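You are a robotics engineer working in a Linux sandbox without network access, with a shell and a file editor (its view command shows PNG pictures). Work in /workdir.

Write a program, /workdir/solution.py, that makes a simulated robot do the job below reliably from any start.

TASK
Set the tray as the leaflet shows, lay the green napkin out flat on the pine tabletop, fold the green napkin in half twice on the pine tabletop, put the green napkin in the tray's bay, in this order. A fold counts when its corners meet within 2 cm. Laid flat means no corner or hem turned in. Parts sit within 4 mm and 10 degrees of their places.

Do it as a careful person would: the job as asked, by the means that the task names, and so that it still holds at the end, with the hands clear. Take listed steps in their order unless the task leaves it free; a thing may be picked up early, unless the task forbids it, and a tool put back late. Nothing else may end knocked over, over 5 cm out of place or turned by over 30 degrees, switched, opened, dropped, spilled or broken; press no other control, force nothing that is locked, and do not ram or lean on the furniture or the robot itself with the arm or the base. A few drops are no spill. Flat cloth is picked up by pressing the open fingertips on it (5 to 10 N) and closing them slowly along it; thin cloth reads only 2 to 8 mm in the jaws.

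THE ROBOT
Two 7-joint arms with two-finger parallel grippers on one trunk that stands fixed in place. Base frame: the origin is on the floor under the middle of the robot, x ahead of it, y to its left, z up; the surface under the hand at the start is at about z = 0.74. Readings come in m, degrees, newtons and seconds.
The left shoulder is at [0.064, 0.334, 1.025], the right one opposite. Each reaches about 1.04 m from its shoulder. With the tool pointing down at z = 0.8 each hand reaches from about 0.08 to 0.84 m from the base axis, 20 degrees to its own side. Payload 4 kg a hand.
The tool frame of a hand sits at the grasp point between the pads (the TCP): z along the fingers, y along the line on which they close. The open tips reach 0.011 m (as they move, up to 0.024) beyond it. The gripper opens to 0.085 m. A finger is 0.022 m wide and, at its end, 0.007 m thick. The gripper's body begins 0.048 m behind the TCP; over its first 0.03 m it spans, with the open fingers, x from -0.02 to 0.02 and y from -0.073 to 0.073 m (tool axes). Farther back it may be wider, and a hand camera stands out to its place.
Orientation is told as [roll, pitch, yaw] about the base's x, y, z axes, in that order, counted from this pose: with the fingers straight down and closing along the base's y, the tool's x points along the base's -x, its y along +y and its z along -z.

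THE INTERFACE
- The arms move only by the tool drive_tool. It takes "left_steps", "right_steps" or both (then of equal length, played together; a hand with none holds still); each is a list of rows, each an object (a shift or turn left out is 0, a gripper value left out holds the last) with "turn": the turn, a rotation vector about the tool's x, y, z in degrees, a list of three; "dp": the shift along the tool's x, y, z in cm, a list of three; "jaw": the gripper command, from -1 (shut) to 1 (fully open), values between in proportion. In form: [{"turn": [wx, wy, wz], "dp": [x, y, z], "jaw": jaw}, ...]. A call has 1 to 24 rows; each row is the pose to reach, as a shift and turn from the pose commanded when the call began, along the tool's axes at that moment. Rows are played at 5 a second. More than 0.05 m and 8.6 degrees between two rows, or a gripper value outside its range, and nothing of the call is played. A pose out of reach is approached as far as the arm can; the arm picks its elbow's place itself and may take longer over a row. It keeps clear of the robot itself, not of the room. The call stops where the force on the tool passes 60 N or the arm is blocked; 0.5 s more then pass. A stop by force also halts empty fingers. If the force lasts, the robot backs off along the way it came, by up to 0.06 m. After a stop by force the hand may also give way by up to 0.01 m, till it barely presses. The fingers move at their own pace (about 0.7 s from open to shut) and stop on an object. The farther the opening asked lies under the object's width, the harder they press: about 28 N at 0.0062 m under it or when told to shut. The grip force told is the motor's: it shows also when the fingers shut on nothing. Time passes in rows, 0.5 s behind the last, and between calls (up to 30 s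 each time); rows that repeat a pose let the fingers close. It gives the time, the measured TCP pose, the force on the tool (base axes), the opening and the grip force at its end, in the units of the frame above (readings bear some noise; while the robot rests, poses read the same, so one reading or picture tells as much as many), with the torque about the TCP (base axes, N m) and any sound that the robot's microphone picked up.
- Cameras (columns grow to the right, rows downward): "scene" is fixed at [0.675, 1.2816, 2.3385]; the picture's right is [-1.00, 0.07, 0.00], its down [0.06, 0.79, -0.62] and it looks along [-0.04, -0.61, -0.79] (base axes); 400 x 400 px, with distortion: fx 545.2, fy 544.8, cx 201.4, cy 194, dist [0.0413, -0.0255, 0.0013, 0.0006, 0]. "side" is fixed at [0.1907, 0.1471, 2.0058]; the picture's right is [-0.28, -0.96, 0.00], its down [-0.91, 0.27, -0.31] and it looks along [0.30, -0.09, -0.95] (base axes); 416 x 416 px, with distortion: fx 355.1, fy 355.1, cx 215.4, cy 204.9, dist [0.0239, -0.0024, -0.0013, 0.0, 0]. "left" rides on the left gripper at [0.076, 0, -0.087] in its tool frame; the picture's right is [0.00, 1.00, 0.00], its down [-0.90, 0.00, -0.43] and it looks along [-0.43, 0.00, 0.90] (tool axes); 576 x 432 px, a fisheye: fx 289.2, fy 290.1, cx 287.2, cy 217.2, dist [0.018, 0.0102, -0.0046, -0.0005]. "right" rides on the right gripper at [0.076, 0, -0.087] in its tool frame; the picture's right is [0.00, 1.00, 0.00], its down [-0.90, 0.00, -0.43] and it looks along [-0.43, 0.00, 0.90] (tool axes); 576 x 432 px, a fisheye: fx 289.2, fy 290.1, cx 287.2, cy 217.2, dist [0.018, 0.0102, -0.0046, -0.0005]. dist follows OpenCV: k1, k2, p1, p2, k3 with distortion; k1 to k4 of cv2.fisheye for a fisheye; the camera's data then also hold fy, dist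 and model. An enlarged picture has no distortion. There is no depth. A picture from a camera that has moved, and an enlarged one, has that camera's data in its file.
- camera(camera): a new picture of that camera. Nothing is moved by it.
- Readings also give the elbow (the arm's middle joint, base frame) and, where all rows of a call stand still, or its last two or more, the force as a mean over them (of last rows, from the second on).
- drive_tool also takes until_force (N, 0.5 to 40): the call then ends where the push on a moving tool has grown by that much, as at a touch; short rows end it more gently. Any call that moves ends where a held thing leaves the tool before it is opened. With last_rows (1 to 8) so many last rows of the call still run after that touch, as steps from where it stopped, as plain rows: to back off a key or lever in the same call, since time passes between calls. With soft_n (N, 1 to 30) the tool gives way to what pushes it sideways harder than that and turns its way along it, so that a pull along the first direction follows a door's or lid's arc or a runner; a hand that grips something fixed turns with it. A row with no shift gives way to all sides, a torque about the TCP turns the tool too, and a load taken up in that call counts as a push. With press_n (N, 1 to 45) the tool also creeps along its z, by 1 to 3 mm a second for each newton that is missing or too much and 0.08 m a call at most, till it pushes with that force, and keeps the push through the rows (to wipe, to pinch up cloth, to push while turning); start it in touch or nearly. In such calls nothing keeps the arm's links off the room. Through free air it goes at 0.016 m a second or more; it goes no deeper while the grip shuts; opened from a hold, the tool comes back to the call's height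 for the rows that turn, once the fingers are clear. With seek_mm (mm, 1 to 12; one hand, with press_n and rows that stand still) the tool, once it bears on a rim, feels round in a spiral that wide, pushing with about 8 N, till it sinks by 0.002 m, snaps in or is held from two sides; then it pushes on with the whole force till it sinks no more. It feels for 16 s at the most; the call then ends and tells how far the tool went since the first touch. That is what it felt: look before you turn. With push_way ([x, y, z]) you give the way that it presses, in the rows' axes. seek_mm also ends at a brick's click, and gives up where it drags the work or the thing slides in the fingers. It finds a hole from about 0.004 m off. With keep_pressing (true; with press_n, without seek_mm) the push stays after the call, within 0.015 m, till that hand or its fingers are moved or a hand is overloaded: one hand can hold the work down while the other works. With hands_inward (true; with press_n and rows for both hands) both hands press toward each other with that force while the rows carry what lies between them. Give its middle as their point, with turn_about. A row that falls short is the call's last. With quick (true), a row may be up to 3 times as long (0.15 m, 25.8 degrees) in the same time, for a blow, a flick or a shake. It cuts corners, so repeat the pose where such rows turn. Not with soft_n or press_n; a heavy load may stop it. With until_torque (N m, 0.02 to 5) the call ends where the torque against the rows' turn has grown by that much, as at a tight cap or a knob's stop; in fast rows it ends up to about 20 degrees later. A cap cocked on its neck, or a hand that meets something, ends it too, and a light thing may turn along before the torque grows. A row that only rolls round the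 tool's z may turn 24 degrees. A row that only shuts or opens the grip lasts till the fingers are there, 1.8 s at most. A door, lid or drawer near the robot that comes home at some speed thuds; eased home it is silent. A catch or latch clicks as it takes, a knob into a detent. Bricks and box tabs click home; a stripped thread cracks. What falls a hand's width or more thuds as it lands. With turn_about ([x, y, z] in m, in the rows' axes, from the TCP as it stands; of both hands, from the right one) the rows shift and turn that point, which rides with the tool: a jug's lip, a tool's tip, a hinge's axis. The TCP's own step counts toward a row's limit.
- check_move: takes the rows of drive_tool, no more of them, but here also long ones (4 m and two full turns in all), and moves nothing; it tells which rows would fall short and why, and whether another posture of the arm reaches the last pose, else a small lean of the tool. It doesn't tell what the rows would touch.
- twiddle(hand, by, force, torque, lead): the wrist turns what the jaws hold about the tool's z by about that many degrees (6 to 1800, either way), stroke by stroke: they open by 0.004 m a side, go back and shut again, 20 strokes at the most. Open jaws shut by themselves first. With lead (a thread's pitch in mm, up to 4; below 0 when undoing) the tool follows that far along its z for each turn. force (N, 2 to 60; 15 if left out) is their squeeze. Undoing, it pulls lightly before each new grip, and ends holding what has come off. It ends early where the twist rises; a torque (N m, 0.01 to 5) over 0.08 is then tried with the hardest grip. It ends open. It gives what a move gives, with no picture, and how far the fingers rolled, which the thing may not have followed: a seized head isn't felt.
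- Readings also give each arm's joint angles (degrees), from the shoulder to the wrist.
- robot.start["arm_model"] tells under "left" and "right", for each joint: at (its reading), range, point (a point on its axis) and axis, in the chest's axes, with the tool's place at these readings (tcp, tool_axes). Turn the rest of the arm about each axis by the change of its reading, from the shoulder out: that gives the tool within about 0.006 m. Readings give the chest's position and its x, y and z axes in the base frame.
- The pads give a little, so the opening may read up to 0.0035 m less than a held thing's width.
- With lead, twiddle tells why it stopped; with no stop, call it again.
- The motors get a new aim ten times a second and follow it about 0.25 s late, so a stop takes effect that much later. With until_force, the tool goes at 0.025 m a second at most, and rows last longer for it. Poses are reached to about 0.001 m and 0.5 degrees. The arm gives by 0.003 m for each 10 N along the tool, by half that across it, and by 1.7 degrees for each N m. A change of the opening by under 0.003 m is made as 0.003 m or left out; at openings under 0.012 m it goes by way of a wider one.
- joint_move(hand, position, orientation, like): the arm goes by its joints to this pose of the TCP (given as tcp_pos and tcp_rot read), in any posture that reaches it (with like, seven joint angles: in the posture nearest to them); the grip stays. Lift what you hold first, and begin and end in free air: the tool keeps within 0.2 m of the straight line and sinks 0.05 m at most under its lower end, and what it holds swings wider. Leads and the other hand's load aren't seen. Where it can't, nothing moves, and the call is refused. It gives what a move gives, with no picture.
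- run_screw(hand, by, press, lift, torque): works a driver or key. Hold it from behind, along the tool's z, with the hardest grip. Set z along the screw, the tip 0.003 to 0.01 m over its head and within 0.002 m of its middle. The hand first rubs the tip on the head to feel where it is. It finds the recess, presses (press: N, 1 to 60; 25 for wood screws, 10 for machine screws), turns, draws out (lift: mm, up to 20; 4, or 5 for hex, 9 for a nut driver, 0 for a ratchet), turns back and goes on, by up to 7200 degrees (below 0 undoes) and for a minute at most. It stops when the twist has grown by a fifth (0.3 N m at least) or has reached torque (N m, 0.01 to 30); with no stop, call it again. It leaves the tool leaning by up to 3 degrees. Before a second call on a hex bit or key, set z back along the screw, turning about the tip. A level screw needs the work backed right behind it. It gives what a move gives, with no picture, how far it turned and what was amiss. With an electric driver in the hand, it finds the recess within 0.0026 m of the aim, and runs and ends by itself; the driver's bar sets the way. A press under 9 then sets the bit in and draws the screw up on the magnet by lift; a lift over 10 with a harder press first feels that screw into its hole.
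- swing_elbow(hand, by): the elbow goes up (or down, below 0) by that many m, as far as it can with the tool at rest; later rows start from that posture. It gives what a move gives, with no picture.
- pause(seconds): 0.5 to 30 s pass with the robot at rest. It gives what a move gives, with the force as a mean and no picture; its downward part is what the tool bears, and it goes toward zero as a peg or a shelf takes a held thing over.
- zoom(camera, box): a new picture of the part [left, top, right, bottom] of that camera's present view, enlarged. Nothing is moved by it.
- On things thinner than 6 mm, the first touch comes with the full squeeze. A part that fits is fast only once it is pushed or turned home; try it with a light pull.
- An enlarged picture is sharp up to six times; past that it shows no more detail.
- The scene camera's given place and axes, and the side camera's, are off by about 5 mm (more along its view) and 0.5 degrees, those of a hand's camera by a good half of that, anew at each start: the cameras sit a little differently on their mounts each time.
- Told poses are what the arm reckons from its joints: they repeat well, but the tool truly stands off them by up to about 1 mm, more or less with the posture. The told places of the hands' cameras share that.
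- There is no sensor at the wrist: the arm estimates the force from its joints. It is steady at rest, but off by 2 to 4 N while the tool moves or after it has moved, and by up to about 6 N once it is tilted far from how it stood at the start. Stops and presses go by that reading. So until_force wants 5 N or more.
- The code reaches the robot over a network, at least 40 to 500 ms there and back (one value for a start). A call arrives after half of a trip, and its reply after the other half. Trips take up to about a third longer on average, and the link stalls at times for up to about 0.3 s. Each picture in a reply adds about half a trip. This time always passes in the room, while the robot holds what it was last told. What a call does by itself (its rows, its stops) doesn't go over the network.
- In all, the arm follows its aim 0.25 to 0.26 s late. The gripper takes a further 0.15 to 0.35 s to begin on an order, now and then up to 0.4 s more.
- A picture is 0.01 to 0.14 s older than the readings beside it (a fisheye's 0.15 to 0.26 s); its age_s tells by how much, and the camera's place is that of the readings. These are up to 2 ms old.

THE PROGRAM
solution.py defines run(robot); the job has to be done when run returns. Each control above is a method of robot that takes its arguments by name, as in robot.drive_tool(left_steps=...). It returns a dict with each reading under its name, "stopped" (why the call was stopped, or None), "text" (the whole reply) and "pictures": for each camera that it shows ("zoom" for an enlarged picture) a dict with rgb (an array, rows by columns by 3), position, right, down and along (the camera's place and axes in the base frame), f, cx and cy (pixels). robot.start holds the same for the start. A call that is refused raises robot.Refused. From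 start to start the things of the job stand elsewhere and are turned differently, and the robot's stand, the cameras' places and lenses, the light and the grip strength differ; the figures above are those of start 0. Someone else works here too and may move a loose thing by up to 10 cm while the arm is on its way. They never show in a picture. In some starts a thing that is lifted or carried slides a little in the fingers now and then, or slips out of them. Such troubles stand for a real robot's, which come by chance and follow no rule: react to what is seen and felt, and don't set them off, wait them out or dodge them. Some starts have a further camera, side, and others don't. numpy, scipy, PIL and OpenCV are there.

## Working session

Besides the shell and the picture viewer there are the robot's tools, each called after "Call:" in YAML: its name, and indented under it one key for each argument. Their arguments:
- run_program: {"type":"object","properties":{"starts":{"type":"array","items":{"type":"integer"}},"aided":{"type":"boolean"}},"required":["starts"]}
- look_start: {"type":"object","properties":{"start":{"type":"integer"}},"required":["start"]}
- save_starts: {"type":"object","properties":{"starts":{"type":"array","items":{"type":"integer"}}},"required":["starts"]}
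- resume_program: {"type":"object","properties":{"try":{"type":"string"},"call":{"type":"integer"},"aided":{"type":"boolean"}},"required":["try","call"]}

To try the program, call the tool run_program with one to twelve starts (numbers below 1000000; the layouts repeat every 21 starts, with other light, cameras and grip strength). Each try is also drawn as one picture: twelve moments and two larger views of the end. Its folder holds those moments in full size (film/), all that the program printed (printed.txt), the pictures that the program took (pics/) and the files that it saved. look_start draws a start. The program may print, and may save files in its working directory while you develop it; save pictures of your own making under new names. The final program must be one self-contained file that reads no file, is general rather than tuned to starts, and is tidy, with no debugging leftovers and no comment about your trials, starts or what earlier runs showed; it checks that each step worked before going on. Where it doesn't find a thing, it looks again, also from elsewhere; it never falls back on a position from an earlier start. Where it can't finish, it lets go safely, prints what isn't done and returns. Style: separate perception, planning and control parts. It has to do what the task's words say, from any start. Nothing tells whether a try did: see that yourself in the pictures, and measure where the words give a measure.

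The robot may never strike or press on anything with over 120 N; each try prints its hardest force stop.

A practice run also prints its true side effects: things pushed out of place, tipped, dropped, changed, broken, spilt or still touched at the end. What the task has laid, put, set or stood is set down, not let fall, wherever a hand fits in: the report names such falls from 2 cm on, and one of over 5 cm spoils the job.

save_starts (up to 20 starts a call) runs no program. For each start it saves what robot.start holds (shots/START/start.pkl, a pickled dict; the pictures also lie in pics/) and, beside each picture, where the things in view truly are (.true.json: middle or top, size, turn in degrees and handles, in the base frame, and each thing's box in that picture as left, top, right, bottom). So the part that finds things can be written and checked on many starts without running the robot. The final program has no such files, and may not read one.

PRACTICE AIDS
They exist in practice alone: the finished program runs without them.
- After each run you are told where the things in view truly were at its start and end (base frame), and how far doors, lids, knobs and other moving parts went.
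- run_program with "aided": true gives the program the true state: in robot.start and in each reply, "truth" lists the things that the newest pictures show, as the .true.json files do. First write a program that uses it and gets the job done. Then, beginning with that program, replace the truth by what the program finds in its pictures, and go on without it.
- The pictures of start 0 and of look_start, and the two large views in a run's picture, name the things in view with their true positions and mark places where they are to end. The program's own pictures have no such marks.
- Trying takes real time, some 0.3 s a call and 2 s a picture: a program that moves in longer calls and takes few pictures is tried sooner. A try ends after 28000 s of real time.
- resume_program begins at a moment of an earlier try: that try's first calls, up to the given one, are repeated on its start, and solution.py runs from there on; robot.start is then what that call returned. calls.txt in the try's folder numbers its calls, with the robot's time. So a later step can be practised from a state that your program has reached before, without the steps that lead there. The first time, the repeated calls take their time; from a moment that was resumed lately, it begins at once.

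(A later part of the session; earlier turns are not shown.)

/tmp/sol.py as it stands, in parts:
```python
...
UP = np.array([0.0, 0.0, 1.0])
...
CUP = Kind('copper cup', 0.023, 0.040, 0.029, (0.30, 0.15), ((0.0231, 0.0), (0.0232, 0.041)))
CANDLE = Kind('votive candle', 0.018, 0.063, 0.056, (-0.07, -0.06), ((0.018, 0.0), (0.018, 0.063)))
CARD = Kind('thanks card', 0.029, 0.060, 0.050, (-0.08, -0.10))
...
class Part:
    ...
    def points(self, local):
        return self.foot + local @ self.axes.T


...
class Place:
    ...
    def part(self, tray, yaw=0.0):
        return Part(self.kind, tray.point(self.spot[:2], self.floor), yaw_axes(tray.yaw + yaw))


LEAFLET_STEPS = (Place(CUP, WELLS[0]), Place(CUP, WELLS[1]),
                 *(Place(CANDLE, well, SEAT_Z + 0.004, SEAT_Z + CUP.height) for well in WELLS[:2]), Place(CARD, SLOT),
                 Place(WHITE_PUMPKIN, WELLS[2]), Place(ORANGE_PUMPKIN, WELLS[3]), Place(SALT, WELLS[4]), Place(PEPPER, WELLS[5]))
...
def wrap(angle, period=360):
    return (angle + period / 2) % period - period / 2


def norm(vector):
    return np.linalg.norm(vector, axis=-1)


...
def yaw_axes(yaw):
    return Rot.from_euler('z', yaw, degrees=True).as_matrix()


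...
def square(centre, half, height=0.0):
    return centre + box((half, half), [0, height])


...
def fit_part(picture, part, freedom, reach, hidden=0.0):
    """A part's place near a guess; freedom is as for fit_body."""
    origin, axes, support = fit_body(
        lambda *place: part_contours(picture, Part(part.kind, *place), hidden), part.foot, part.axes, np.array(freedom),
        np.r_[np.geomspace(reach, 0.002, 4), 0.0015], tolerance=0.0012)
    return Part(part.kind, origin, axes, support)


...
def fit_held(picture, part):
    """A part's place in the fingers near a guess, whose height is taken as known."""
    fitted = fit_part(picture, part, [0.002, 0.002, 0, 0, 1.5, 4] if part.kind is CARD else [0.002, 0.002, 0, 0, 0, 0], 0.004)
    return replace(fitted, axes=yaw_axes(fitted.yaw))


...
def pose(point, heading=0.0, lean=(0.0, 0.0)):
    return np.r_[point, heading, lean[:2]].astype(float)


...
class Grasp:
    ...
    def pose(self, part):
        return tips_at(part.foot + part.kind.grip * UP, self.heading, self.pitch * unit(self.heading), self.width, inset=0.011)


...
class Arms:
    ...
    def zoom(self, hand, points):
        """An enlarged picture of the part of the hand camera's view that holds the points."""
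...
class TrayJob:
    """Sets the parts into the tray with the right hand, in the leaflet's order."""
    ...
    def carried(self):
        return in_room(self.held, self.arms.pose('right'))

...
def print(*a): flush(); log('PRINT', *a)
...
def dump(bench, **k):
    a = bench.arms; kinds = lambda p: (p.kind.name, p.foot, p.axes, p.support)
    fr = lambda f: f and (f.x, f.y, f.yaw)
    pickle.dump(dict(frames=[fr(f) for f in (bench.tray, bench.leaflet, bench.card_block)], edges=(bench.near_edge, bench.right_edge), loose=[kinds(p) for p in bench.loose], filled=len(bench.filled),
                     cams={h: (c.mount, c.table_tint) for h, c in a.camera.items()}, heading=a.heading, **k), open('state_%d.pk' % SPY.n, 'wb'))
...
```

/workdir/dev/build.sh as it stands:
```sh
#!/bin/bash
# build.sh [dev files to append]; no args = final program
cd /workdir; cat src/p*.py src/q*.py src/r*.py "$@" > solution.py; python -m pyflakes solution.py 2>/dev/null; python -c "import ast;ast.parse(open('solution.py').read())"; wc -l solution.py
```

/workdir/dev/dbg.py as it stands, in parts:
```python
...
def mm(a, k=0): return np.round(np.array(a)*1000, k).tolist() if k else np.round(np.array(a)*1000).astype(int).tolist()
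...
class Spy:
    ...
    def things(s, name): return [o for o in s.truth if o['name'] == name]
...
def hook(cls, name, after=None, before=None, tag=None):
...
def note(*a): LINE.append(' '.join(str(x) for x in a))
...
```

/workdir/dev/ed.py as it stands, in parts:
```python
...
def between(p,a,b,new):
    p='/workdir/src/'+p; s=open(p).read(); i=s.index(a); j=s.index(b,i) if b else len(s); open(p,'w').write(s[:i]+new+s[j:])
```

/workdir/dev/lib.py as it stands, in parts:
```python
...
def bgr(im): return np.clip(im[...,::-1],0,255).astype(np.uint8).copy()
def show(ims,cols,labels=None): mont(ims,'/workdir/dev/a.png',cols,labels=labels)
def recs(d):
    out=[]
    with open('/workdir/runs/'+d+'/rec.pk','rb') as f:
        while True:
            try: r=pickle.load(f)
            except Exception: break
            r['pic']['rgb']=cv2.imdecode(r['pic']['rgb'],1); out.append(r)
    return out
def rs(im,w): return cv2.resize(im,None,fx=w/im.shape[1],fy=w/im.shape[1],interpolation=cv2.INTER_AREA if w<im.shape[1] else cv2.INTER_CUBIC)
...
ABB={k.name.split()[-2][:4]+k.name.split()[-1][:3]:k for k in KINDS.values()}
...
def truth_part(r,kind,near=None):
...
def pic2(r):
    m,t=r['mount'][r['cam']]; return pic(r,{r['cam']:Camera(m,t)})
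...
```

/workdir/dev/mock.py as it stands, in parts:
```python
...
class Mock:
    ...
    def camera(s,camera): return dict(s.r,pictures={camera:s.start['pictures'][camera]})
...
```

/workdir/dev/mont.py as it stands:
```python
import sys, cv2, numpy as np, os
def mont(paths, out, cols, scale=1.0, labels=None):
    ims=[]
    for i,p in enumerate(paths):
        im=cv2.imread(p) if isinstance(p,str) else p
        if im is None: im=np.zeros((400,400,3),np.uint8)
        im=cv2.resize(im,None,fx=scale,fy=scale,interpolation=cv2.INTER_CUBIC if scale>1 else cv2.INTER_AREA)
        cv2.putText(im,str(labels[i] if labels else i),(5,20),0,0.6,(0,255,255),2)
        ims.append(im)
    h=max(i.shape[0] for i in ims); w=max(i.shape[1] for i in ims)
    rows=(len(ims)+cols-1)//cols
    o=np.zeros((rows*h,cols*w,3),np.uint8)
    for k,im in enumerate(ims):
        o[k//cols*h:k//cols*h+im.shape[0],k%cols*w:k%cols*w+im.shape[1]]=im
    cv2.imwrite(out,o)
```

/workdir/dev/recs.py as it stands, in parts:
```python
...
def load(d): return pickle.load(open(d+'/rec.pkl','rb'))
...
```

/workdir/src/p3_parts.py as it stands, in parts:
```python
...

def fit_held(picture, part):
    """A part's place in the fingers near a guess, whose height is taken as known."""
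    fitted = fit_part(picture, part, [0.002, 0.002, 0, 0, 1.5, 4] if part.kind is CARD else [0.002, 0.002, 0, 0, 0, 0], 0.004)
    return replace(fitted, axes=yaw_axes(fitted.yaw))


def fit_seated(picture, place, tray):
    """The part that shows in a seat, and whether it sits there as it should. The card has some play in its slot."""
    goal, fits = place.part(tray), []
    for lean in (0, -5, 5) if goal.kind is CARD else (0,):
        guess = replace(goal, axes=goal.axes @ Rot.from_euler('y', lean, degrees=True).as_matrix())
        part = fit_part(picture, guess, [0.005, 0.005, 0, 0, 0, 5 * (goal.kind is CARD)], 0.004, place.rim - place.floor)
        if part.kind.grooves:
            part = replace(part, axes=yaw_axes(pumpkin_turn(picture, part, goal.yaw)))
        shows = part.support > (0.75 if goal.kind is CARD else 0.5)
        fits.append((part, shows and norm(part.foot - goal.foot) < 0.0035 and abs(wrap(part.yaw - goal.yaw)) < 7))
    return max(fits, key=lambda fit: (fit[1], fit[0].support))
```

View /workdir/dev/a.png

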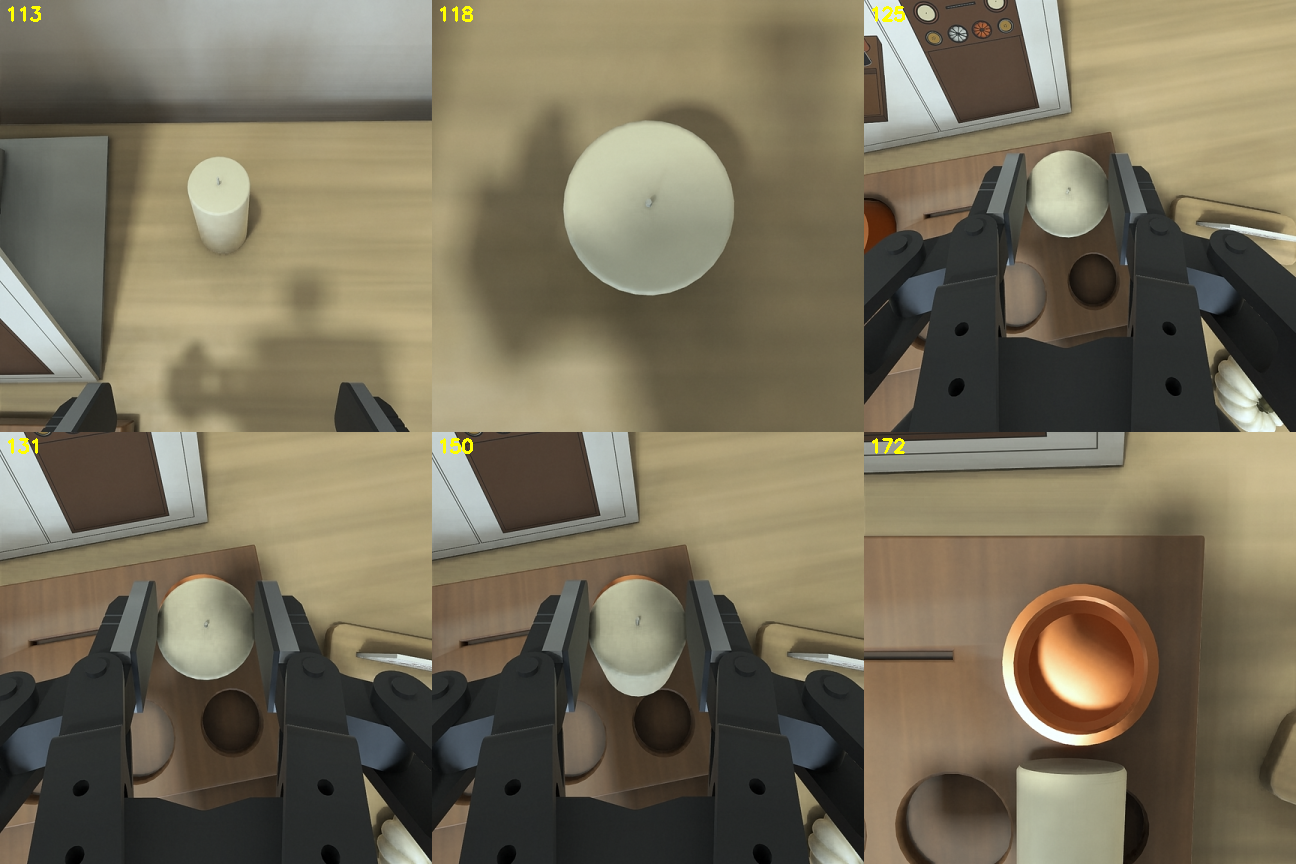

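```bash
cd /workdir; cat > dev/first4.py <<'E'

LEAFLET_ALL = LEAFLET_STEPS
_fill4 = TrayJob.fill
def _f4(s):
    if len(s.bench.filled) >= 4 or SPY.last['time'] > 215: raise KeyError('enough')
    return _fill4(s)
TrayJob.fill = _f4
def _pk(s, r, b, *a):
    if s.place.kind is CANDLE and len(s.bench.filled) == 3:
        s.arms.zoom('right', square(s.carried().foot, 0.06, .06)); note('\n  tr', [(o['centre'], o['tilt']) for o in SPY.things(CANDLE.name)+SPY.things(CUP.name)], mm(s.carried().points(np.array([0, 0, .034])), 1), s.arms.pose('right').round(4))
hook(TrayJob, 'touch', _pk); hook(TrayJob, 'aim', _pk); hook(TrayJob, 'pick', _pk)
E
dev/build.sh dev/dbg.py dev/first4.py
```

```text
1860 solution.py
```

Call:
run_program:
  starts: [1011]
  aided: true

```text
start 1011: the program ran to its end; ended at 228 s after 123 calls; force stops 0; side effects: none; picture: runs/038_start1011/film.png
truly, at the start (base frame, m): copper cup middle [0.64, -0.374, 0.76], turned 73.0 degrees; copper cup middle [0.725, -0.388, 0.76], turned -166.0 degrees; salt shaker middle [0.552, -0.313, 0.769], turned 109.0 degrees; pepper shaker middle [0.511, -0.373, 0.769], turned -161.0 degrees; mini white pumpkin middle [0.642, -0.237, 0.76], turned 88.0 degrees; mini orange pumpkin middle [0.547, -0.222, 0.761], turned -93.0 degrees; thanks card middle [0.737, -0.262, 0.776], turned -110.0 degrees; votive candle middle [0.476, -0.278, 0.774], turned -119.0 degrees; votive candle middle [0.967, -0.247, 0.774], turned -9.0 degrees; green napkin middle [0.589, 0.268, 0.74], its own corners [[0.392, 0.416, 0.713], [0.443, 0.069, 0.741], [0.789, 0.125, 0.741], [0.726, 0.473, 0.741]], 100% lying open; pine tabletop top [0.74, 0.1, 0.74], turned -90.0 degrees; tray's bay top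 [0.584, -0.07, 0.748], turned -90.0 degrees; guest tray middle [0.645, -0.07, 0.753], turned -90.0 degrees; card block middle [0.737, -0.262, 0.748], turned -110.0 degrees
truly, at the end (base frame, m): copper cup middle [0.783, 0.004, 0.776], turned 77.0 degrees; copper cup middle [0.782, -0.145, 0.776], turned -151.0 degrees; salt shaker middle [0.552, -0.313, 0.769], turned 109.0 degrees; pepper shaker middle [0.511, -0.373, 0.769], turned -161.0 degrees; mini white pumpkin middle [0.642, -0.237, 0.76], turned 88.0 degrees; mini orange pumpkin middle [0.547, -0.222, 0.761], turned -93.0 degrees; thanks card middle [0.737, -0.262, 0.776], turned -110.0 degrees; votive candle middle [0.783, 0.004, 0.794], turned -149.0 degrees; votive candle middle [0.967, -0.247, 0.774], turned -9.0 degrees; green napkin middle [0.589, 0.268, 0.74], its own corners [[0.392, 0.416, 0.713], [0.443, 0.069, 0.741], [0.789, 0.125, 0.741], [0.726, 0.473, 0.741]], 100% lying open; pine tabletop top [0.74, 0.1, 0.74], turned -90.0 degrees; tray's bay top [0.584, -0.07, 0.748], turned -90.0 degrees; guest tray middle [0.645, -0.07, 0.753], turned -90.0 degrees; tray leaflet middle [0.943, 0.053, 0.873], turned -89.0 degrees; card block middle [0.737, -0.262, 0.748], turned -110.0 degrees
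```

```bash
cd /workdir; cut -c1-420 runs/038_start1011/log.txt | head -30
```

```text
start 1011 tray [644, -70] -0.1 leaf [200, -85] edges [-225, -430] [0, 3, -2, -4, 0, 4] [1, 2, -1, -2, 5, 0]
  stop 38  stopped in row 7 (right hand): the held thing left the tool; the comma
E49 coppcup k7 search3 votic10,coppc9,coppc9,whitp9,thanc10,oranp7,pepps9,salts9,votic10 look 1.0 [-2, -1, 0] E33 g30/-20/0 pre 0.91 [0, -1] gap 0.0447  h24/46/58 LOST at [28, -217, 50] gap 0.0 [([18, -245, 20], 0), ([81, -318, 20], 0)] T [-0.9, -0.7] 0.1 seen 0.11 [3, -1] 0 set [119, 318, 16] FAIL t90 n45
coppcup k14 look 0.97 [-2, -1, 0] g30/-20/0 pre 0.9 [0, -1] gap 0.0447  h24/50/58 T [0.6, -1.3] 0.1 aim [0.2, 0.0] 0.0 0.67 [-2, -2, 0] z0.4 T [-0.2, 1.3] -0.2 seen 1.0 [1, 0] 0 set [-3, -1, 0] OK t125 n64
  stop 75  stopped in row 6 (right hand): the held thing left the tool; the comma
coppcup k18 look 0.94 [-2, -1, 0] g0/-10/0 pre 0.95 [-1, 0] gap 0.0445  h24/34/50 LOST at [147, -250, 25] gap 0.0341 [([141, 74, 36], 0), ([125, -277, 23], 9)] T [0.2, -0.2] -0.8 seen 0.36 [2, -2] 0 set [-4, -149, 0] FAIL t155 n82
coppcup k22 look 0.96 [-1, -1, 0] g0/-10/0 pre 0.92 [-1, 0] gap 0.046  h24/36/50 T [-0.7, 0.0] -0.7 aim [0.1, -0.0] -0.0 1.0 [-2, 0, 0] z0.1 T [0.7, -0.6] -0.0 seen 1.0 [-1, 0] 0 set [-1, 0, 0] OK t185 n99
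votican k26 look 1.0 [-2, 0, 0] E51 g60/-20/-30 pre 1.0 [1, -2] gap 0.0359  h24/59/81 T [0.2, -0.3] -0.0 aim [0.1, -0.2] 0.0 1.0 [-1, -3, 0] z0.1 T [-0.7, 1.0] -0.2 seen 0.91 [-1, 0] 0 set [-2, -1, 0] OK t227 n123

Traceback (most recent call last):
  File "solution.py", line 1828, in run
    try: _run(SPY)
         ~~~~^^^^^
  File "solution.py", line 1751, in run
    step()
    ~~~~^^
  File "solution.py", line 1336, in run
    if self.fill():
       ~~~~~~~~~^^
  File "solution.py", line 1854, in _f4
    if len(s.bench.filled) >= 4 or SPY.last['time'] > 215: raise KeyError('enough')
                                                           ^^^^^^^^^^^^^^^^^^^^^^^^
KeyError: 'enough'

end t 227.7 cpu 23 elbow y -0.4391
```

```bash
cd /workdir; cat > solution.py <<'E'
def run(robot):
    print({k: v for k, v in robot.start.items() if k.startswith('right_') })
    r = robot.camera(camera='right')
    for o in r['truth']:
        if o['name'] in ('votive candle', 'copper cup'): print({k: v for k, v in o.items() if k != 'box'})
E
```

```text
(no output)
```

Call:
resume_program:
  try: "037_start1011"
  call: 101
  aided: true

```text
start 1011: the program ran to its end; ended at 196 s after 1 calls; force stops 0; side effects: gt candle1 is still touched; picture: runs/039_start1011/film.png
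truly, at the start (base frame, m): copper cup middle [0.64, -0.374, 0.76], turned 73.0 degrees; copper cup middle [0.725, -0.388, 0.76], turned -166.0 degrees; salt shaker middle [0.552, -0.313, 0.769], turned 109.0 degrees; pepper shaker middle [0.511, -0.373, 0.769], turned -161.0 degrees; mini white pumpkin middle [0.642, -0.237, 0.76], turned 88.0 degrees; mini orange pumpkin middle [0.547, -0.222, 0.761], turned -93.0 degrees; thanks card middle [0.737, -0.262, 0.776], turned -110.0 degrees; votive candle middle [0.476, -0.278, 0.774], turned -119.0 degrees; votive candle middle [0.967, -0.247, 0.774], turned -9.0 degrees; green napkin middle [0.589, 0.268, 0.74], its own corners [[0.392, 0.416, 0.713], [0.443, 0.069, 0.741], [0.789, 0.125, 0.741], [0.726, 0.473, 0.741]], 100% lying open; pine tabletop top [0.74, 0.1, 0.74], turned -90.0 degrees; tray's bay top [0.584, -0.07, 0.748], turned -90.0 degrees; guest tray middle [0.645, -0.07, 0.753], turned -90.0 degrees; card block middle [0.737, -0.262, 0.748], turned -110.0 degrees
truly, at the end (base frame, m): copper cup middle [0.783, 0.003, 0.776], turned 75.0 degrees; copper cup middle [0.782, -0.144, 0.776], turned -166.0 degrees; salt shaker middle [0.552, -0.313, 0.769], turned 109.0 degrees; pepper shaker middle [0.511, -0.373, 0.769], turned -161.0 degrees; mini white pumpkin middle [0.642, -0.237, 0.76], turned 88.0 degrees; mini orange pumpkin middle [0.547, -0.222, 0.761], turned -93.0 degrees; thanks card middle [0.737, -0.262, 0.776], turned -110.0 degrees; votive candle middle [0.783, 0.004, 0.794], turned -149.0 degrees; votive candle middle [0.779, -0.144, 0.837], turned -20.0 degrees; green napkin middle [0.589, 0.268, 0.74], its own corners [[0.392, 0.416, 0.713], [0.443, 0.069, 0.741], [0.789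, 0.125, 0.741], [0.726, 0.473, 0.741]], 100% lying open; pine tabletop top [0.74, 0.1, 0.74], turned -90.0 degrees; tray's bay top [0.584, -0.07, 0.748], turned -90.0 degrees; guest tray middle [0.645, -0.07, 0.753], turned -90.0 degrees; card block middle [0.737, -0.262, 0.748], turned -110.0 degrees; tray leaflet middle [0.943, 0.053, 0.873], turned -89.0 degrees
{'right_tcp_pos': [0.7718, -0.1439, 0.8846], 'right_tcp_rot': [0.0, 41.8, 169.7], 'right_force': [0.5, -0.1, -1.1], 'right_wrist_torque': [0.0, -0.11, -0.06], 'right_finger_gap': 0.0356, 'right_grasp_force': 23.3, 'right_joint angles': [43.3, 51.1, 36.6, 82.1, -12.3, 17.5, -27.1], 'right_elbow': [0.305, -0.1091, 1.286]}
{'name': 'copper cup', 'centre': [0.783, 0.003, 0.776], 'size': [0.046, 0.046, 0.04], 'yaw': 75.0, 'tilt': 0, 'foot_top_z': [0.756, 0.796]}
{'name': 'copper cup', 'centre': [0.782, -0.144, 0.776], 'size': [0.046, 0.046, 0.04], 'yaw': -166.0, 'tilt': 0, 'foot_top_z': [0.756, 0.796]}
{'name': 'votive candle', 'centre': [0.783, 0.004, 0.794], 'size': [0.036, 0.036, 0.069], 'yaw': -149.0, 'tilt': 0, 'foot_top_z': [0.76, 0.829]}
{'name': 'votive candle', 'centre': [0.779, -0.144, 0.837], 'size': [0.036, 0.036, 0.069], 'yaw': -20.0, 'tilt': 1, 'foot_top_z': [0.803, 0.872]}
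```

```bash
cd /workdir; ls runs | cut -c1-3 | uniq -c | tr '\n' ' '; echo; grep -H -o -E "^[a-z]+ k[0-9]+ .*aim .*" runs/0[23]*/log.txt | grep -E "aim \[[^]]*\] [-0-9.]+ [0-9.]+ \[-?[0-9]+, -?[0-9]+, ([3-9]|[1-9][0-9])" | sed -E 's/runs\///; s/\/log.txt//; s/ (search|look) .* g(-?[0-9]+\/)/ g\2/; s/, /,/g; s/ pre .* h[0-9]+\/[0-9]+\/[0-9]+//; s/T \[[^]]*\] [-0-9.]+//g' | cut -c1-250
```

```text
      1 003      12 004       1 005       1 006       6 007       6 008       4 009       1 010       4 011       4 012       4 013       4 014       8 015       1 016       5 017       6 018       6 019       6 020       6 021       6 022       6 023       6 024      10 025      12 026       8 027      12 028       2 029      12 030       3 031       5 032      12 033      12 034      12 035       6 036       6 037       1 038       1 039 
033_start216:saltsha k40 g-10/-20/0 pre 1.0 [-2,0] gap 0.0312   aim [0.6,-0.2] 0.0 1.0 [0,0,3] z2.8  seen 1.0 [-1,-1] 0 set [0,1,0] OK t337 n181
033_start226:peppsha k46 g0/10/0 pre 1.0 [-3,0] gap 0.0312   aim [-1.0,0.3] -0.0 0.91 [-3,0,1] z9.7 z0.5  aim [0.0,0.0] 0.0 0.91 [-3,0,10] z9.9 z9.9 z9.8 z9.7 z9.8 z9.9 z9.8 z19.6  aim [-0.2,-0.0] 0.0 0.94 [-3,0,0] z0.2  seen 0.92 [-1,0] 0 set [0,-1,
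033_start229:coppcup k16 E32 E65 g0/-10/0 pre 0.93 [-1,0] gap 0.0456   aim [0.0,0.0] 0.0 0.93 [0,0,39] z38.9 z39.1  aim [0.0,0.0] 0.0 0.93 [-3,0,-30] z9.8 z10.0 z10.0 z10.0 z9.8 z9.9 z9.9 z9.9  aim [0.0,0.0] 0.0 0.93 [-2,-1,-30] z10.0 z9.8 z10.0 z9.9
034_start214:votican k18 g0/-10/0  aim [0.0,0.0] 0.0 1.0 [1,0,14] z13.9  seen 0.94 [0,0] 0 set [0,0,0] OK t145 n78
034_start218:coppcup k18 E50 g10/-10/0  aim [1.4,0.9] 0.0 0.55 [1,1,8] z7.7 z17.2  aim [-2.4,-0.8] 0.0 0.98 [0,0,0] z0.3  seen 1.0 [0,-1] 0 set [0,1,0] OK t157 n75
034_start226:peppsha k46 g0/10/0  aim [-0.5,-0.1] 0.0 0.91 [-4,0,0] z10.4 z0.3  aim [0.0,0.0] 0.0 0.91 [-3,0,10] z10.0 z10.0 z9.9 z10.0 z10.1 z9.8 z9.9 z19.8  aim [-0.1,-0.2] -0.0 0.89 [-3,0,0] z10.0 z0.1  seen 0.92 [0,0] 0 set [0,-1,0] OK t427 n222
034_start229:thancar k26 g38/-10/-38  aim [1.2,0.1] 0.2 1.0 [-2,-1,3,0] z2.7  seen 1.0 [0,0] 0 set [-2,0,0,0] OK t232 n113
035_start231:votican k18 g0/0/0  aim [0.6,0.1] 0.0 0.79 [-1,1,3] z3.4  seen 1.0 [0,-1] 0 set [-2,2,0] OK t175 n79
035_start231:oranpum k40 g-60/0/16  aim [0.9,-0.9] -0.0 0.62 [-3,7,3,164,'tilt',78] z-0.8  seen 0.61 [-1,1] -1 set [-2,7,5,146,'tilt',79] OK t348 n167
035_start231:saltsha k45 g-50/0/0  aim [0.0,0.0] 0.0 1.0 [-2,3,5] z7.4 z14.7  aim [-0.4,0.3] 0.0 1.0 [-2,3,0] z0.1  seen 1.0 [0,-1] 0 set [-2,2,0] OK t394 n190
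035_start232:saltsha k41 g0/-10/0  aim [1.4,-0.3] 0.0 1.0 [-3,0,3] z2.7  seen 1.0 [-1,-1] 0 set [-1,0,0] OK t317 n172
035_start237:oranpum k45 g10/0/-52  aim [0.5,0.1] -0.0 0.74 [-4,3,7,-58,'tilt',66] z-0.0  seen 0.56 [-2,-1] -1 set [-3,3,7,-59,'tilt',66] OK t382 n185
```

```bash
cd /workdir; cat > dev/t40.py <<'E'
from lib import *
ims=[];lab=[]
for s in (300,301,303,304,306,308):
    R=recs('036_start%d'%s)
    for k,r in enumerate(R):
        if r['tag'].startswith(sys.argv[1]): ims.append(rs(bgr(r['pic']['rgb']),200)); lab.append('%d:%d'%(s-300,k))
print(len(ims)); show(ims,8,lab)
E
cd dev; python t40.py close
```

```text
40
```

View /workdir/dev/a.png

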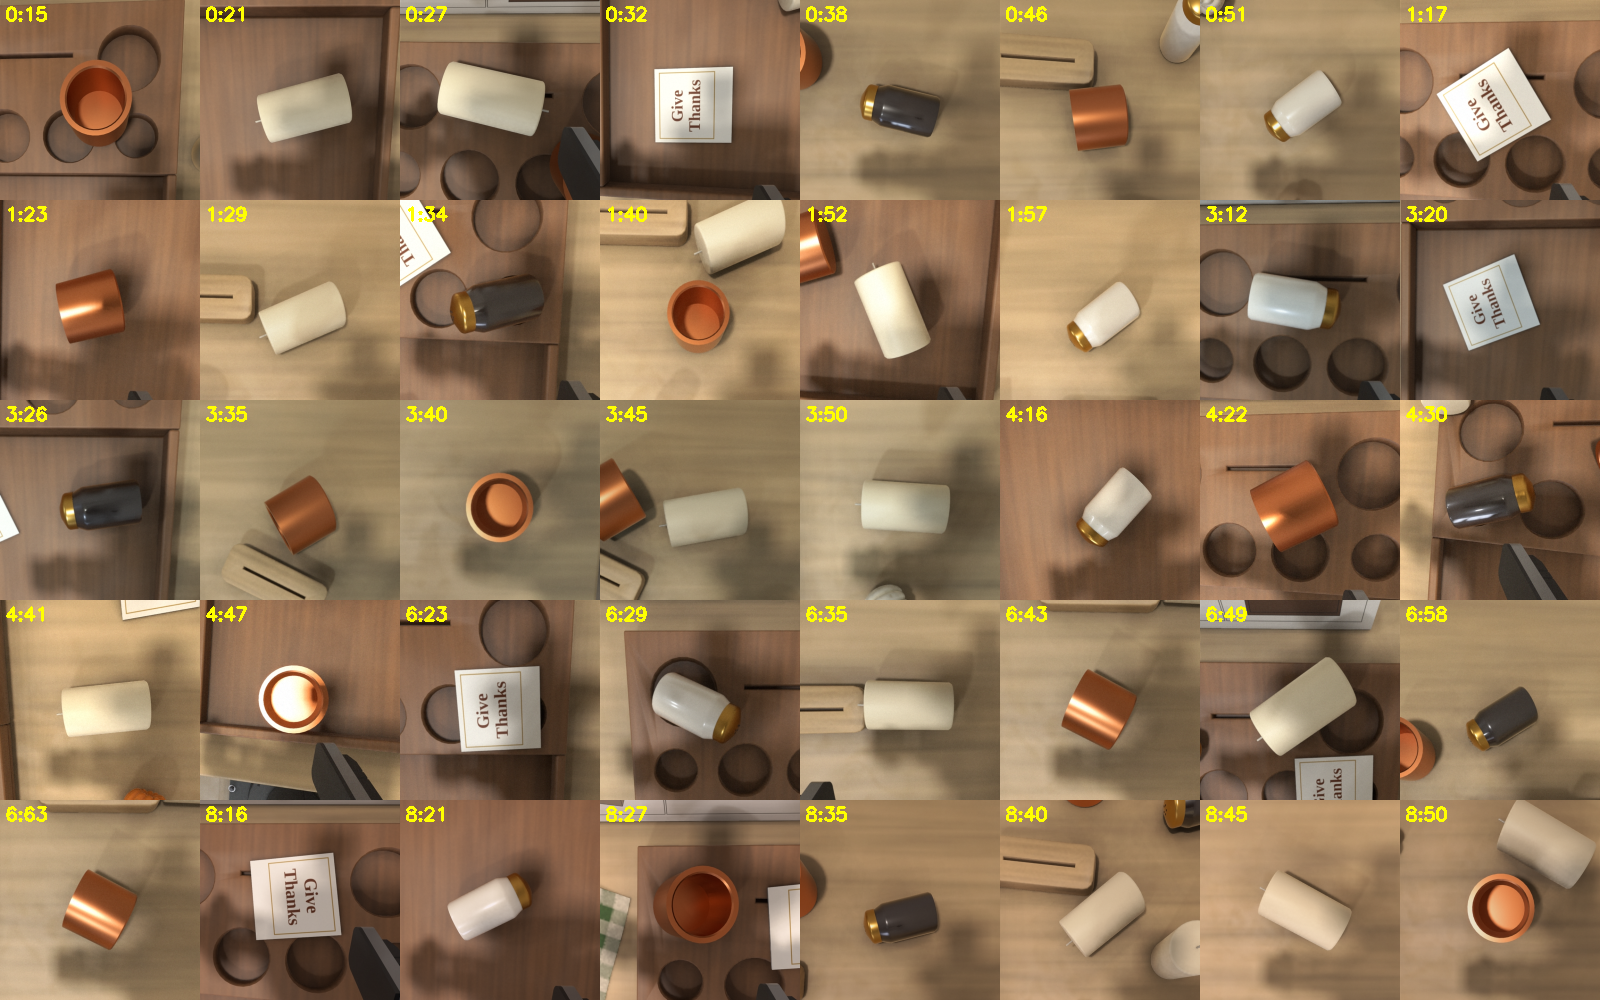

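```bash
cd /workdir; grep -H -o -E "^[a-z]+ k[0-9]+ .*LOST at [^T]*" runs/0[23]*/log.txt | sed -E 's/runs\///; s/\/log.txt//; s/ k[0-9]+ .* LOST/ LOST/; s/, /,/g' | cut -c1-160; ls runs | grep -E '^0(2[4-9]|3[0-5])' | wc -l; for d in runs/02[4-9]* runs/03[0-5]*; do grep -q " OK t" $d/log.txt && echo $d; done | wc -l
```

```text
033_start225:coppcup LOST at [112,-2,105] [([347,-331,-720],0),([92,-66,46],0)] FAIL t112 n55
033_start229:coppcup LOST at [137,74,49] [([140,73,36],0),([26,-244,20],0)] FAIL t117 n56
034_start225:thancar LOST at [141,0,24] gap 0.058 [([134,-2,54],25)] 
035_start231:oranpum LOST at [0,-172,25] gap 0.0 [([24,-170,19],82)] 
035_start237:oranpum LOST at [58,-67,49] gap 0.0 [([-18,-23,29],65)] 
035_start237:saltsha LOST at [17,-90,50] gap 0.0 [([68,-167,16],90)] 
038_start1011:coppcup LOST at [147,-250,25] gap 0.0341 [([141,74,36],0),([125,-277,23],9)] 
106
38
```

```bash
cd /workdir/dev; python t40.py end
```

```text
61
```

View /workdir/dev/a.png

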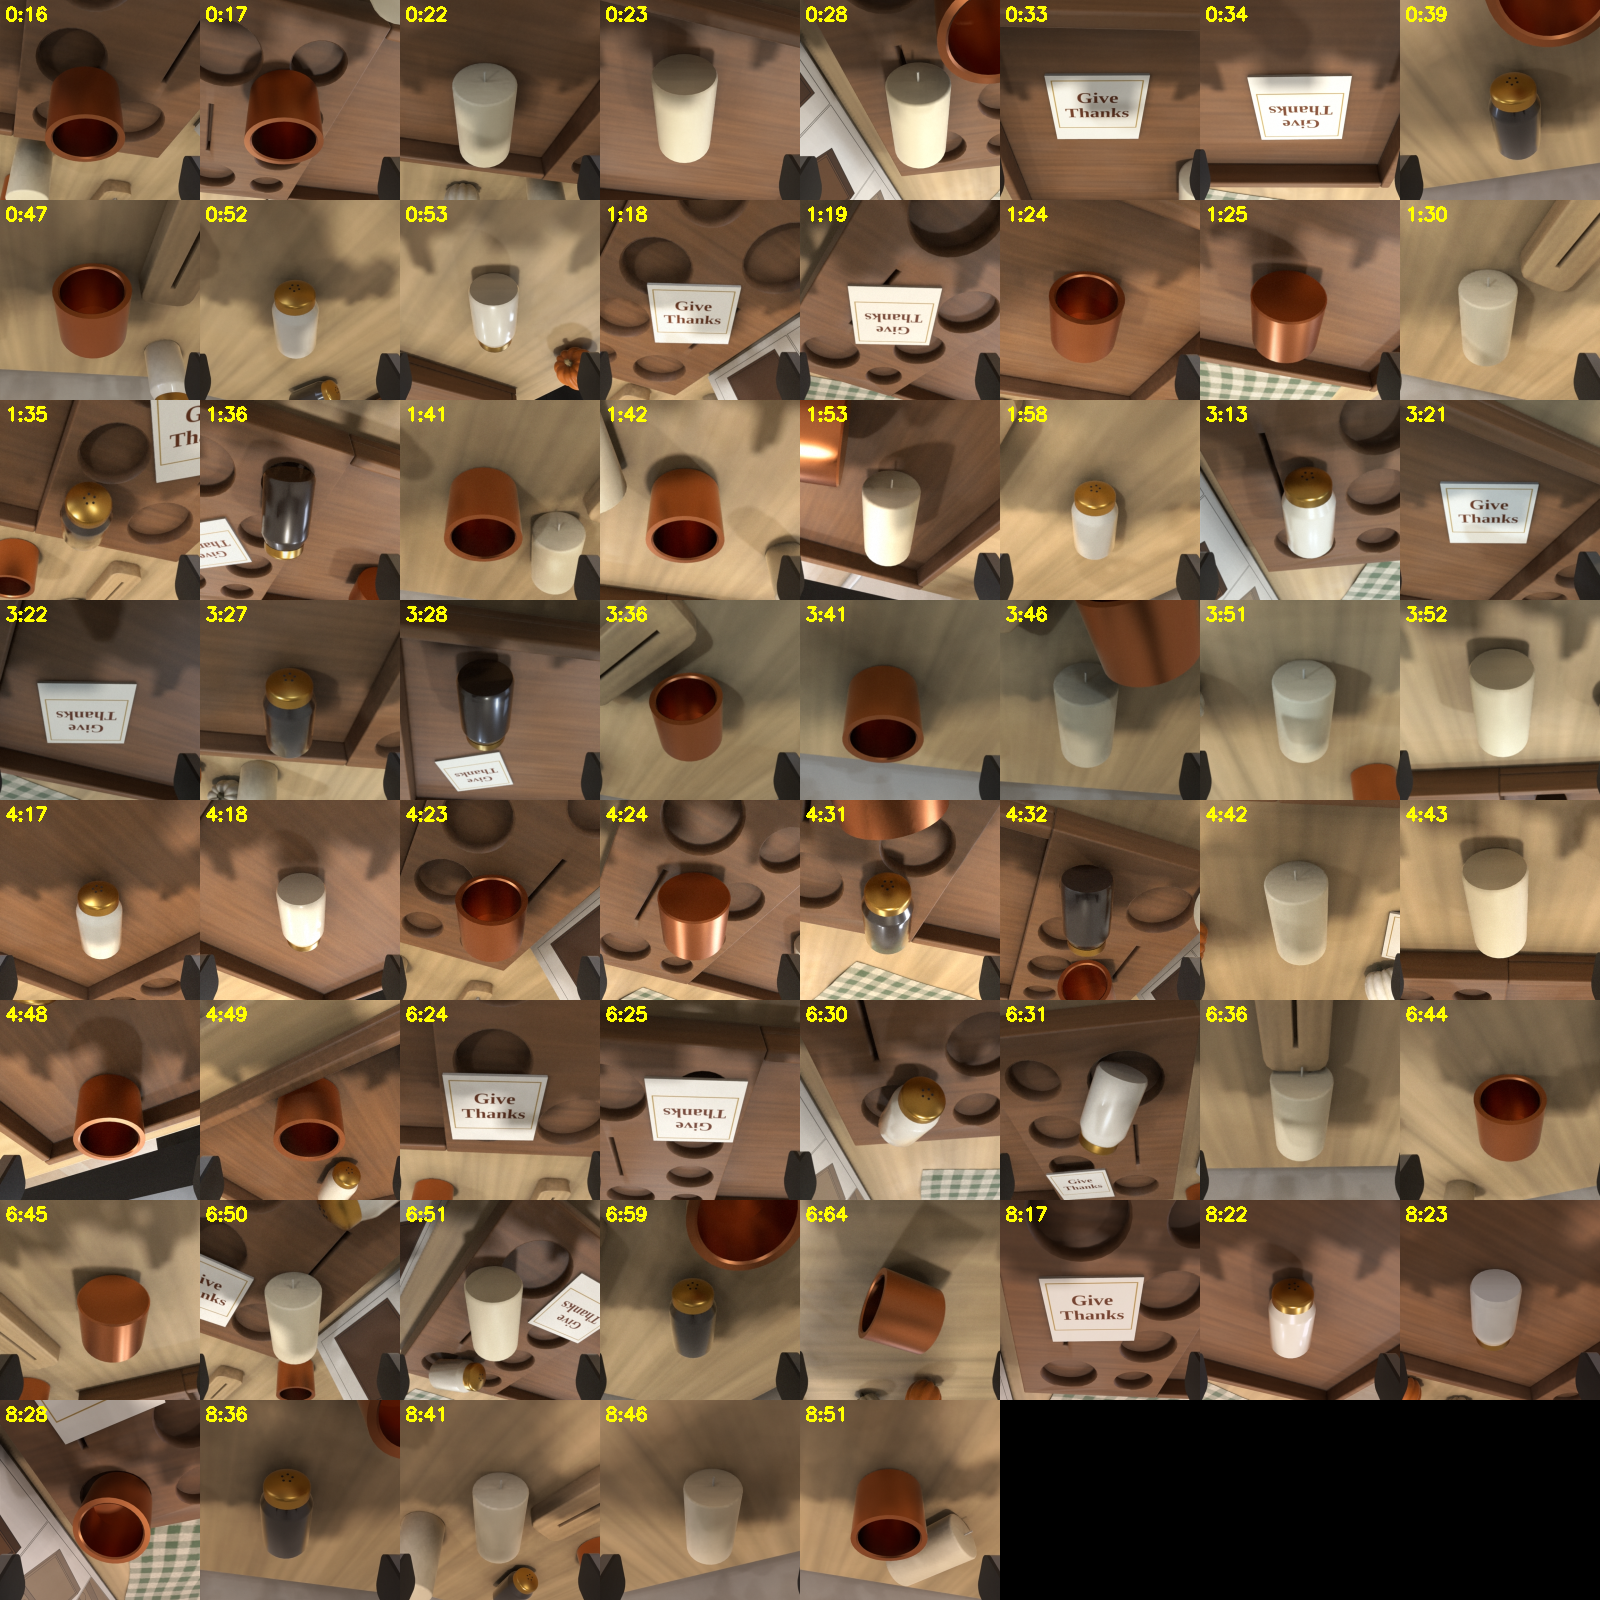

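```bash
cd /workdir/dev; cat > t41.py <<'E'
from lib import *
import collections
out=collections.defaultdict(list); D=[]
for d in sorted(os.listdir('../runs')):
    if d[:3] not in ('034','035','038'): continue
    R=recs(d); seen=set()
    for k,r in enumerate(R):
        if not r['tag'].startswith('aim'): continue
        kind=ABB[r['tag'].split()[1]]; tcp=np.array(r['st']['right_tcp_pos'])
        t=truth_part(r,kind,tcp)
        if t is None or t.support>3: continue
        D.append((d,k,r))
pickle.dump(D,open('aims.pk','wb')); print(len(D))
E
python t41.py; cat > t42.py <<'E'
from lib import *
import collections
D=pickle.load(open('aims.pk','rb')); out=collections.defaultdict(list)
for d,k,r in D:
    kind=ABB[r['tag'].split()[1]]; p=pic2(r); t=truth_part(r,kind,np.array(r['st']['right_tcp_pos'])); 
    if kind is CARD: t=replace(t,axes=yaw_axes(wrap(t.yaw,180)))
    a=fit_held(p,t); a=fit_held(p,a)
    f=fit_part(p,a,[0.002,0.002,0.01,0,1.5*(kind is CARD),4*(kind is CARD)],0.004)
    g=fit_part(p,replace(a,foot=a.foot+.008*UP),[0.002,0.002,0.01,0,1.5*(kind is CARD),4*(kind is CARD)],0.004)
    out[kind.name].append(np.r_[(f.foot-a.foot)*1000,f.support,a.support,(g.foot-f.foot)[2]*1000])
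for n,v in out.items():
    v=np.array(v); print(n,len(v),'med',np.median(v,0).round(2),'sd',v.std(0).round(2),'z range',v[:,2].min().round(1),v[:,2].max().round(1))
E
python t42.py
```

```text
223
copper cup 54 med [0.46 0.03 0.86 0.98 0.95 0.05] sd [0.48 0.51 1.07 0.09 0.12 1.93] z range -3.0 3.4
votive candle 47 med [-0.05  0.01 -0.1   1.    1.    0.05] sd [0.43 0.1  0.75 0.04 0.05 1.52] z range -1.7 1.3
thanks card 30 med [0.04 0.   0.13 1.   1.   0.22] sd [0.26 0.04 0.76 0.   0.   2.09] z range -2.2 1.9
mini white pumpkin 22 med [0.69 0.1  1.86 0.94 0.84 0.25] sd [0.46 0.47 0.7  0.04 0.06 0.16] z range 0.4 2.9
mini orange pumpkin 20 med [-0.11  0.11 -0.33  0.84  0.84  0.31] sd [0.23 0.19 0.63 0.04 0.05 0.15] z range -1.7 1.0
salt shaker 25 med [0.03 0.02 0.07 1.   1.   0.19] sd [0.27 0.26 0.62 0.02 0.02 2.69] z range -0.7 1.5
pepper shaker 25 med [0.66 0.53 1.25 1.   1.   0.17] sd [0.25 0.38 0.64 0.03 0.03 0.03] z range 0.5 2.5
```

```bash
cd /workdir/dev; python - <<'E'
from ed import *
between('p3_parts.py','def fit_held(','def fit_seated(','''def fit_held(picture, part):
    """A part's place in the fingers near a guess. Its height is kept unless its size shows that it has slid down."""
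    turning = [0, 1.5, 4] if part.kind is CARD else [0, 0, 0]
    fits = [fit_part(picture, replace(part, foot=part.foot - slide * UP), [0.002, 0.002, 0.01, *turning], 0.004)
            for slide in (0, 0.007, 0.014, 0.021)]
    fitted = max(fits, key=lambda fit: fit.support + 3 * fit.foot[2])
    if fitted.foot[2] > part.foot[2] - 0.0035:
        fitted = fit_part(picture, part, [0.002, 0.002, 0, *turning], 0.004)
    return replace(fitted, axes=yaw_axes(fitted.yaw))


''')
E
cat ed.py; grep -n -A12 "^def fit_held" ../src/p3_parts.py | head -14; cat > t42.py <<'E'
from lib import *
import collections
D=pickle.load(open('aims.pk','rb')); out=collections.defaultdict(list)
for d,k,r in D:
    kind=ABB[r['tag'].split()[1]]; p=pic2(r); t=truth_part(r,kind,np.array(r['st']['right_tcp_pos'])); 
    if kind is CARD: t=replace(t,axes=yaw_axes(wrap(t.yaw,180)))
    a=fit_part(p,t,[0.002,0.002,0,0,1.5*(kind is CARD),4*(kind is CARD)],0.004); a=replace(a,axes=yaw_axes(a.yaw))
    for s in (0,.006,.012,.019):
        f=fit_held(p,replace(a,foot=a.foot+[.0007,-.0005,s])); e=(f.foot-a.foot)*1000
        out[kind.name,s].append(e)
        if norm(e[:2])>1.7 or abs(e[2])>3.5: print(d,k,kind.name,s,e.round(1),round(f.support,2),round(a.support,2))
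for n,v in out.items():
    v=np.array(v); print(n,len(v),'med',np.median(v,0).round(1),'sd',v.std(0).round(1))
E
python t42.py
```

```text
def sub(p,a,b,n=1):
    p='/workdir/src/'+p; s=open(p).read(); assert a in s,(p,a); open(p,'w').write(s.replace(a,b,n))
def between(p,a,b,new):
    p='/workdir/src/'+p; s=open(p).read(); i=s.index(a); j=s.index(b,i) if b else len(s); open(p,'w').write(s[:i]+new+s[j:])
135:def fit_held(picture, part):
136-    """A part's place in the fingers near a guess. Its height is kept unless its size shows that it has slid down."""
137-    turning = [0, 1.5, 4] if part.kind is CARD else [0, 0, 0]
138-    fits = [fit_part(picture, replace(part, foot=part.foot - slide * UP), [0.002, 0.002, 0.01, *turning], 0.004)
139-            for slide in (0, 0.007, 0.014, 0.021)]
140-    fitted = max(fits, key=lambda fit: fit.support + 3 * fit.foot[2])
141-    if fitted.foot[2] > part.foot[2] - 0.0035:
142-        fitted = fit_part(picture, part, [0.002, 0.002, 0, *turning], 0.004)
143-    return replace(fitted, axes=yaw_axes(fitted.yaw))
144-
145-
146-def fit_seated(picture, place, tray):
147-    """The part that shows in a seat, and whether it sits there as it should. The card has some play in its slot."""
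034_start213 12 copper cup 0.006 [ 2.6 -0.4  6. ] 0.62 0.67
034_start213 12 copper cup 0.012 [-2.3 -1.3 12. ] 0.7 0.67
034_start213 12 copper cup 0.019 [-1.5 -1.1 19. ] 0.89 0.67
034_start213 47 pepper shaker 0.006 [1.3 2.1 6. ] 1.0 1.0
034_start213 48 pepper shaker 0.006 [1.3 2.1 6. ] 1.0 1.0
034_start215 12 copper cup 0.006 [ 2.5 -0.2  6. ] 0.69 0.66
034_start215 12 copper cup 0.012 [-1.5 -1.3 12. ] 0.74 0.66
034_start215 12 copper cup 0.019 [-1.1 -0.8 19. ] 0.93 0.66
034_start215 46 pepper shaker 0.006 [ 2.7 -0.7  6. ] 1.0 1.0
034_start217 36 mini white pumpkin 0.006 [2.8 0.  6. ] 0.79 0.69
034_start217 36 mini white pumpkin 0.012 [1.5 0.6 3.6] 0.96 0.69
034_start217 36 mini white pumpkin 0.019 [1.5 0.6 3.6] 0.96 0.69
034_start218 20 copper cup 0.006 [2.  1.5 6. ] 0.71 0.61
034_start218 20 copper cup 0.012 [1.3 1.6 3.5] 0.85 0.61
034_start218 20 copper cup 0.019 [1.3 1.6 3.5] 0.85 0.61
034_start226 34 mini white pumpkin 0.006 [ 2.7 -0.4  6. ] 0.81 0.72
034_start228 12 copper cup 0.019 [-1.2 -1.  19. ] 0.89 0.78
034_start228 48 pepper shaker 0.006 [2.4 1.8 6. ] 1.0 1.0
034_start229 33 mini white pumpkin 0.006 [3.4 0.8 6. ] 0.84 0.7
035_start234 23 copper cup 0.006 [2.8 0.  6. ] 0.58 0.64
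035_start234 23 copper cup 0.012 [-1.6 -1.5 12. ] 0.73 0.64
035_start234 23 copper cup 0.019 [-1.1 -1.  19. ] 0.86 0.64
035_start234 64 pepper shaker 0.006 [2.3 1.8 6. ] 1.0 1.0
035_start238 21 copper cup 0.006 [ 2.5 -0.5  6. ] 0.79 0.75
035_start240 36 mini white pumpkin 0.006 [ 0.7 -3.1  6. ] 0.83 0.8
035_start243 42 mini white pumpkin 0.006 [3.  0.9 6. ] 0.81 0.84
038_start1011 16 copper cup 0.012 [-2. -2. 12.] 0.75 0.67
038_start1011 16 copper cup 0.019 [-1.5 -1.3 19. ] 0.86 0.67
('copper cup', 0) 54 med [-0. -0.  0.] sd [0.1 0.  0. ]
('copper cup', 0.006) 54 med [0.5 0.  0.9] sd [0.7 0.5 1.8]
('copper cup', 0.012) 54 med [0.4 0.  1. ] sd [0.7 0.6 3.1]
('copper cup', 0.019) 54 med [0.5 0.  1. ] sd [0.6 0.6 5.3]
('votive candle', 0) 47 med [-0. -0.  0.] sd [0.1 0.  0. ]
('votive candle', 0.006) 47 med [-0.  0. -0.] sd [0.4 0.1 0.7]
('votive candle', 0.012) 47 med [-0.  0. -0.] sd [0.4 0.1 0.8]
('votive candle', 0.019) 47 med [-0.  0.  0.] sd [0.4 0.1 0.8]
('thanks card', 0) 30 med [-0. -0. -0.] sd [0.  0.1 0. ]
('thanks card', 0.006) 30 med [ 0.1 -0.   0.3] sd [0.3 0.1 0.7]
('thanks card', 0.012) 30 med [ 0.1 -0.   0.5] sd [0.2 0.1 0.6]
('thanks card', 0.019) 30 med [ 0.1 -0.   0.7] sd [0.2 0.2 0.7]
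('mini white pumpkin', 0) 22 med [-0. -0.  0.] sd [0.1 0.1 0. ]
('mini white pumpkin', 0.006) 22 med [0.8 0.1 2.1] sd [1.  0.8 1.8]
('mini white pumpkin', 0.012) 22 med [0.8 0.1 2.2] sd [0.5 0.5 0.8]
('mini white pumpkin', 0.019) 22 med [0.8 0.1 2.3] sd [0.5 0.5 0.8]
('mini orange pumpkin', 0) 20 med [0. 0. 0.] sd [0.1 0.  0. ]
('mini orange pumpkin', 0.006) 20 med [ 0.1 -0.1  0.3] sd [0.2 0.2 0.5]
('mini orange pumpkin', 0.012) 20 med [ 0.2 -0.1  0.5] sd [0.2 0.2 0.6]
('mini orange pumpkin', 0.019) 20 med [ 0.2 -0.1  0.6] sd [0.2 0.2 0.6]
('salt shaker', 0) 25 med [-0.  0.  0.] sd [0. 0. 0.]
('salt shaker', 0.006) 25 med [ 0.2 -0.2  0.6] sd [0.2 0.2 0.5]
('salt shaker', 0.012) 25 med [ 0.2 -0.2  0.6] sd [0.2 0.2 0.6]
('salt shaker', 0.019) 25 med [ 0.2 -0.2  0.6] sd [0.2 0.2 0.6]
('pepper shaker', 0) 25 med [-0.  -0.2  0. ] sd [0.1 0.2 0. ]
('pepper shaker', 0.006) 25 med [0.7 0.6 1.4] sd [0.6 0.7 1.9]
('pepper shaker', 0.012) 25 med [0.8 0.6 1.6] sd [0.2 0.4 0.7]
('pepper shaker', 0.019) 25 med [0.8 0.6 1.6] sd [0.3 0.4 0.8]
```

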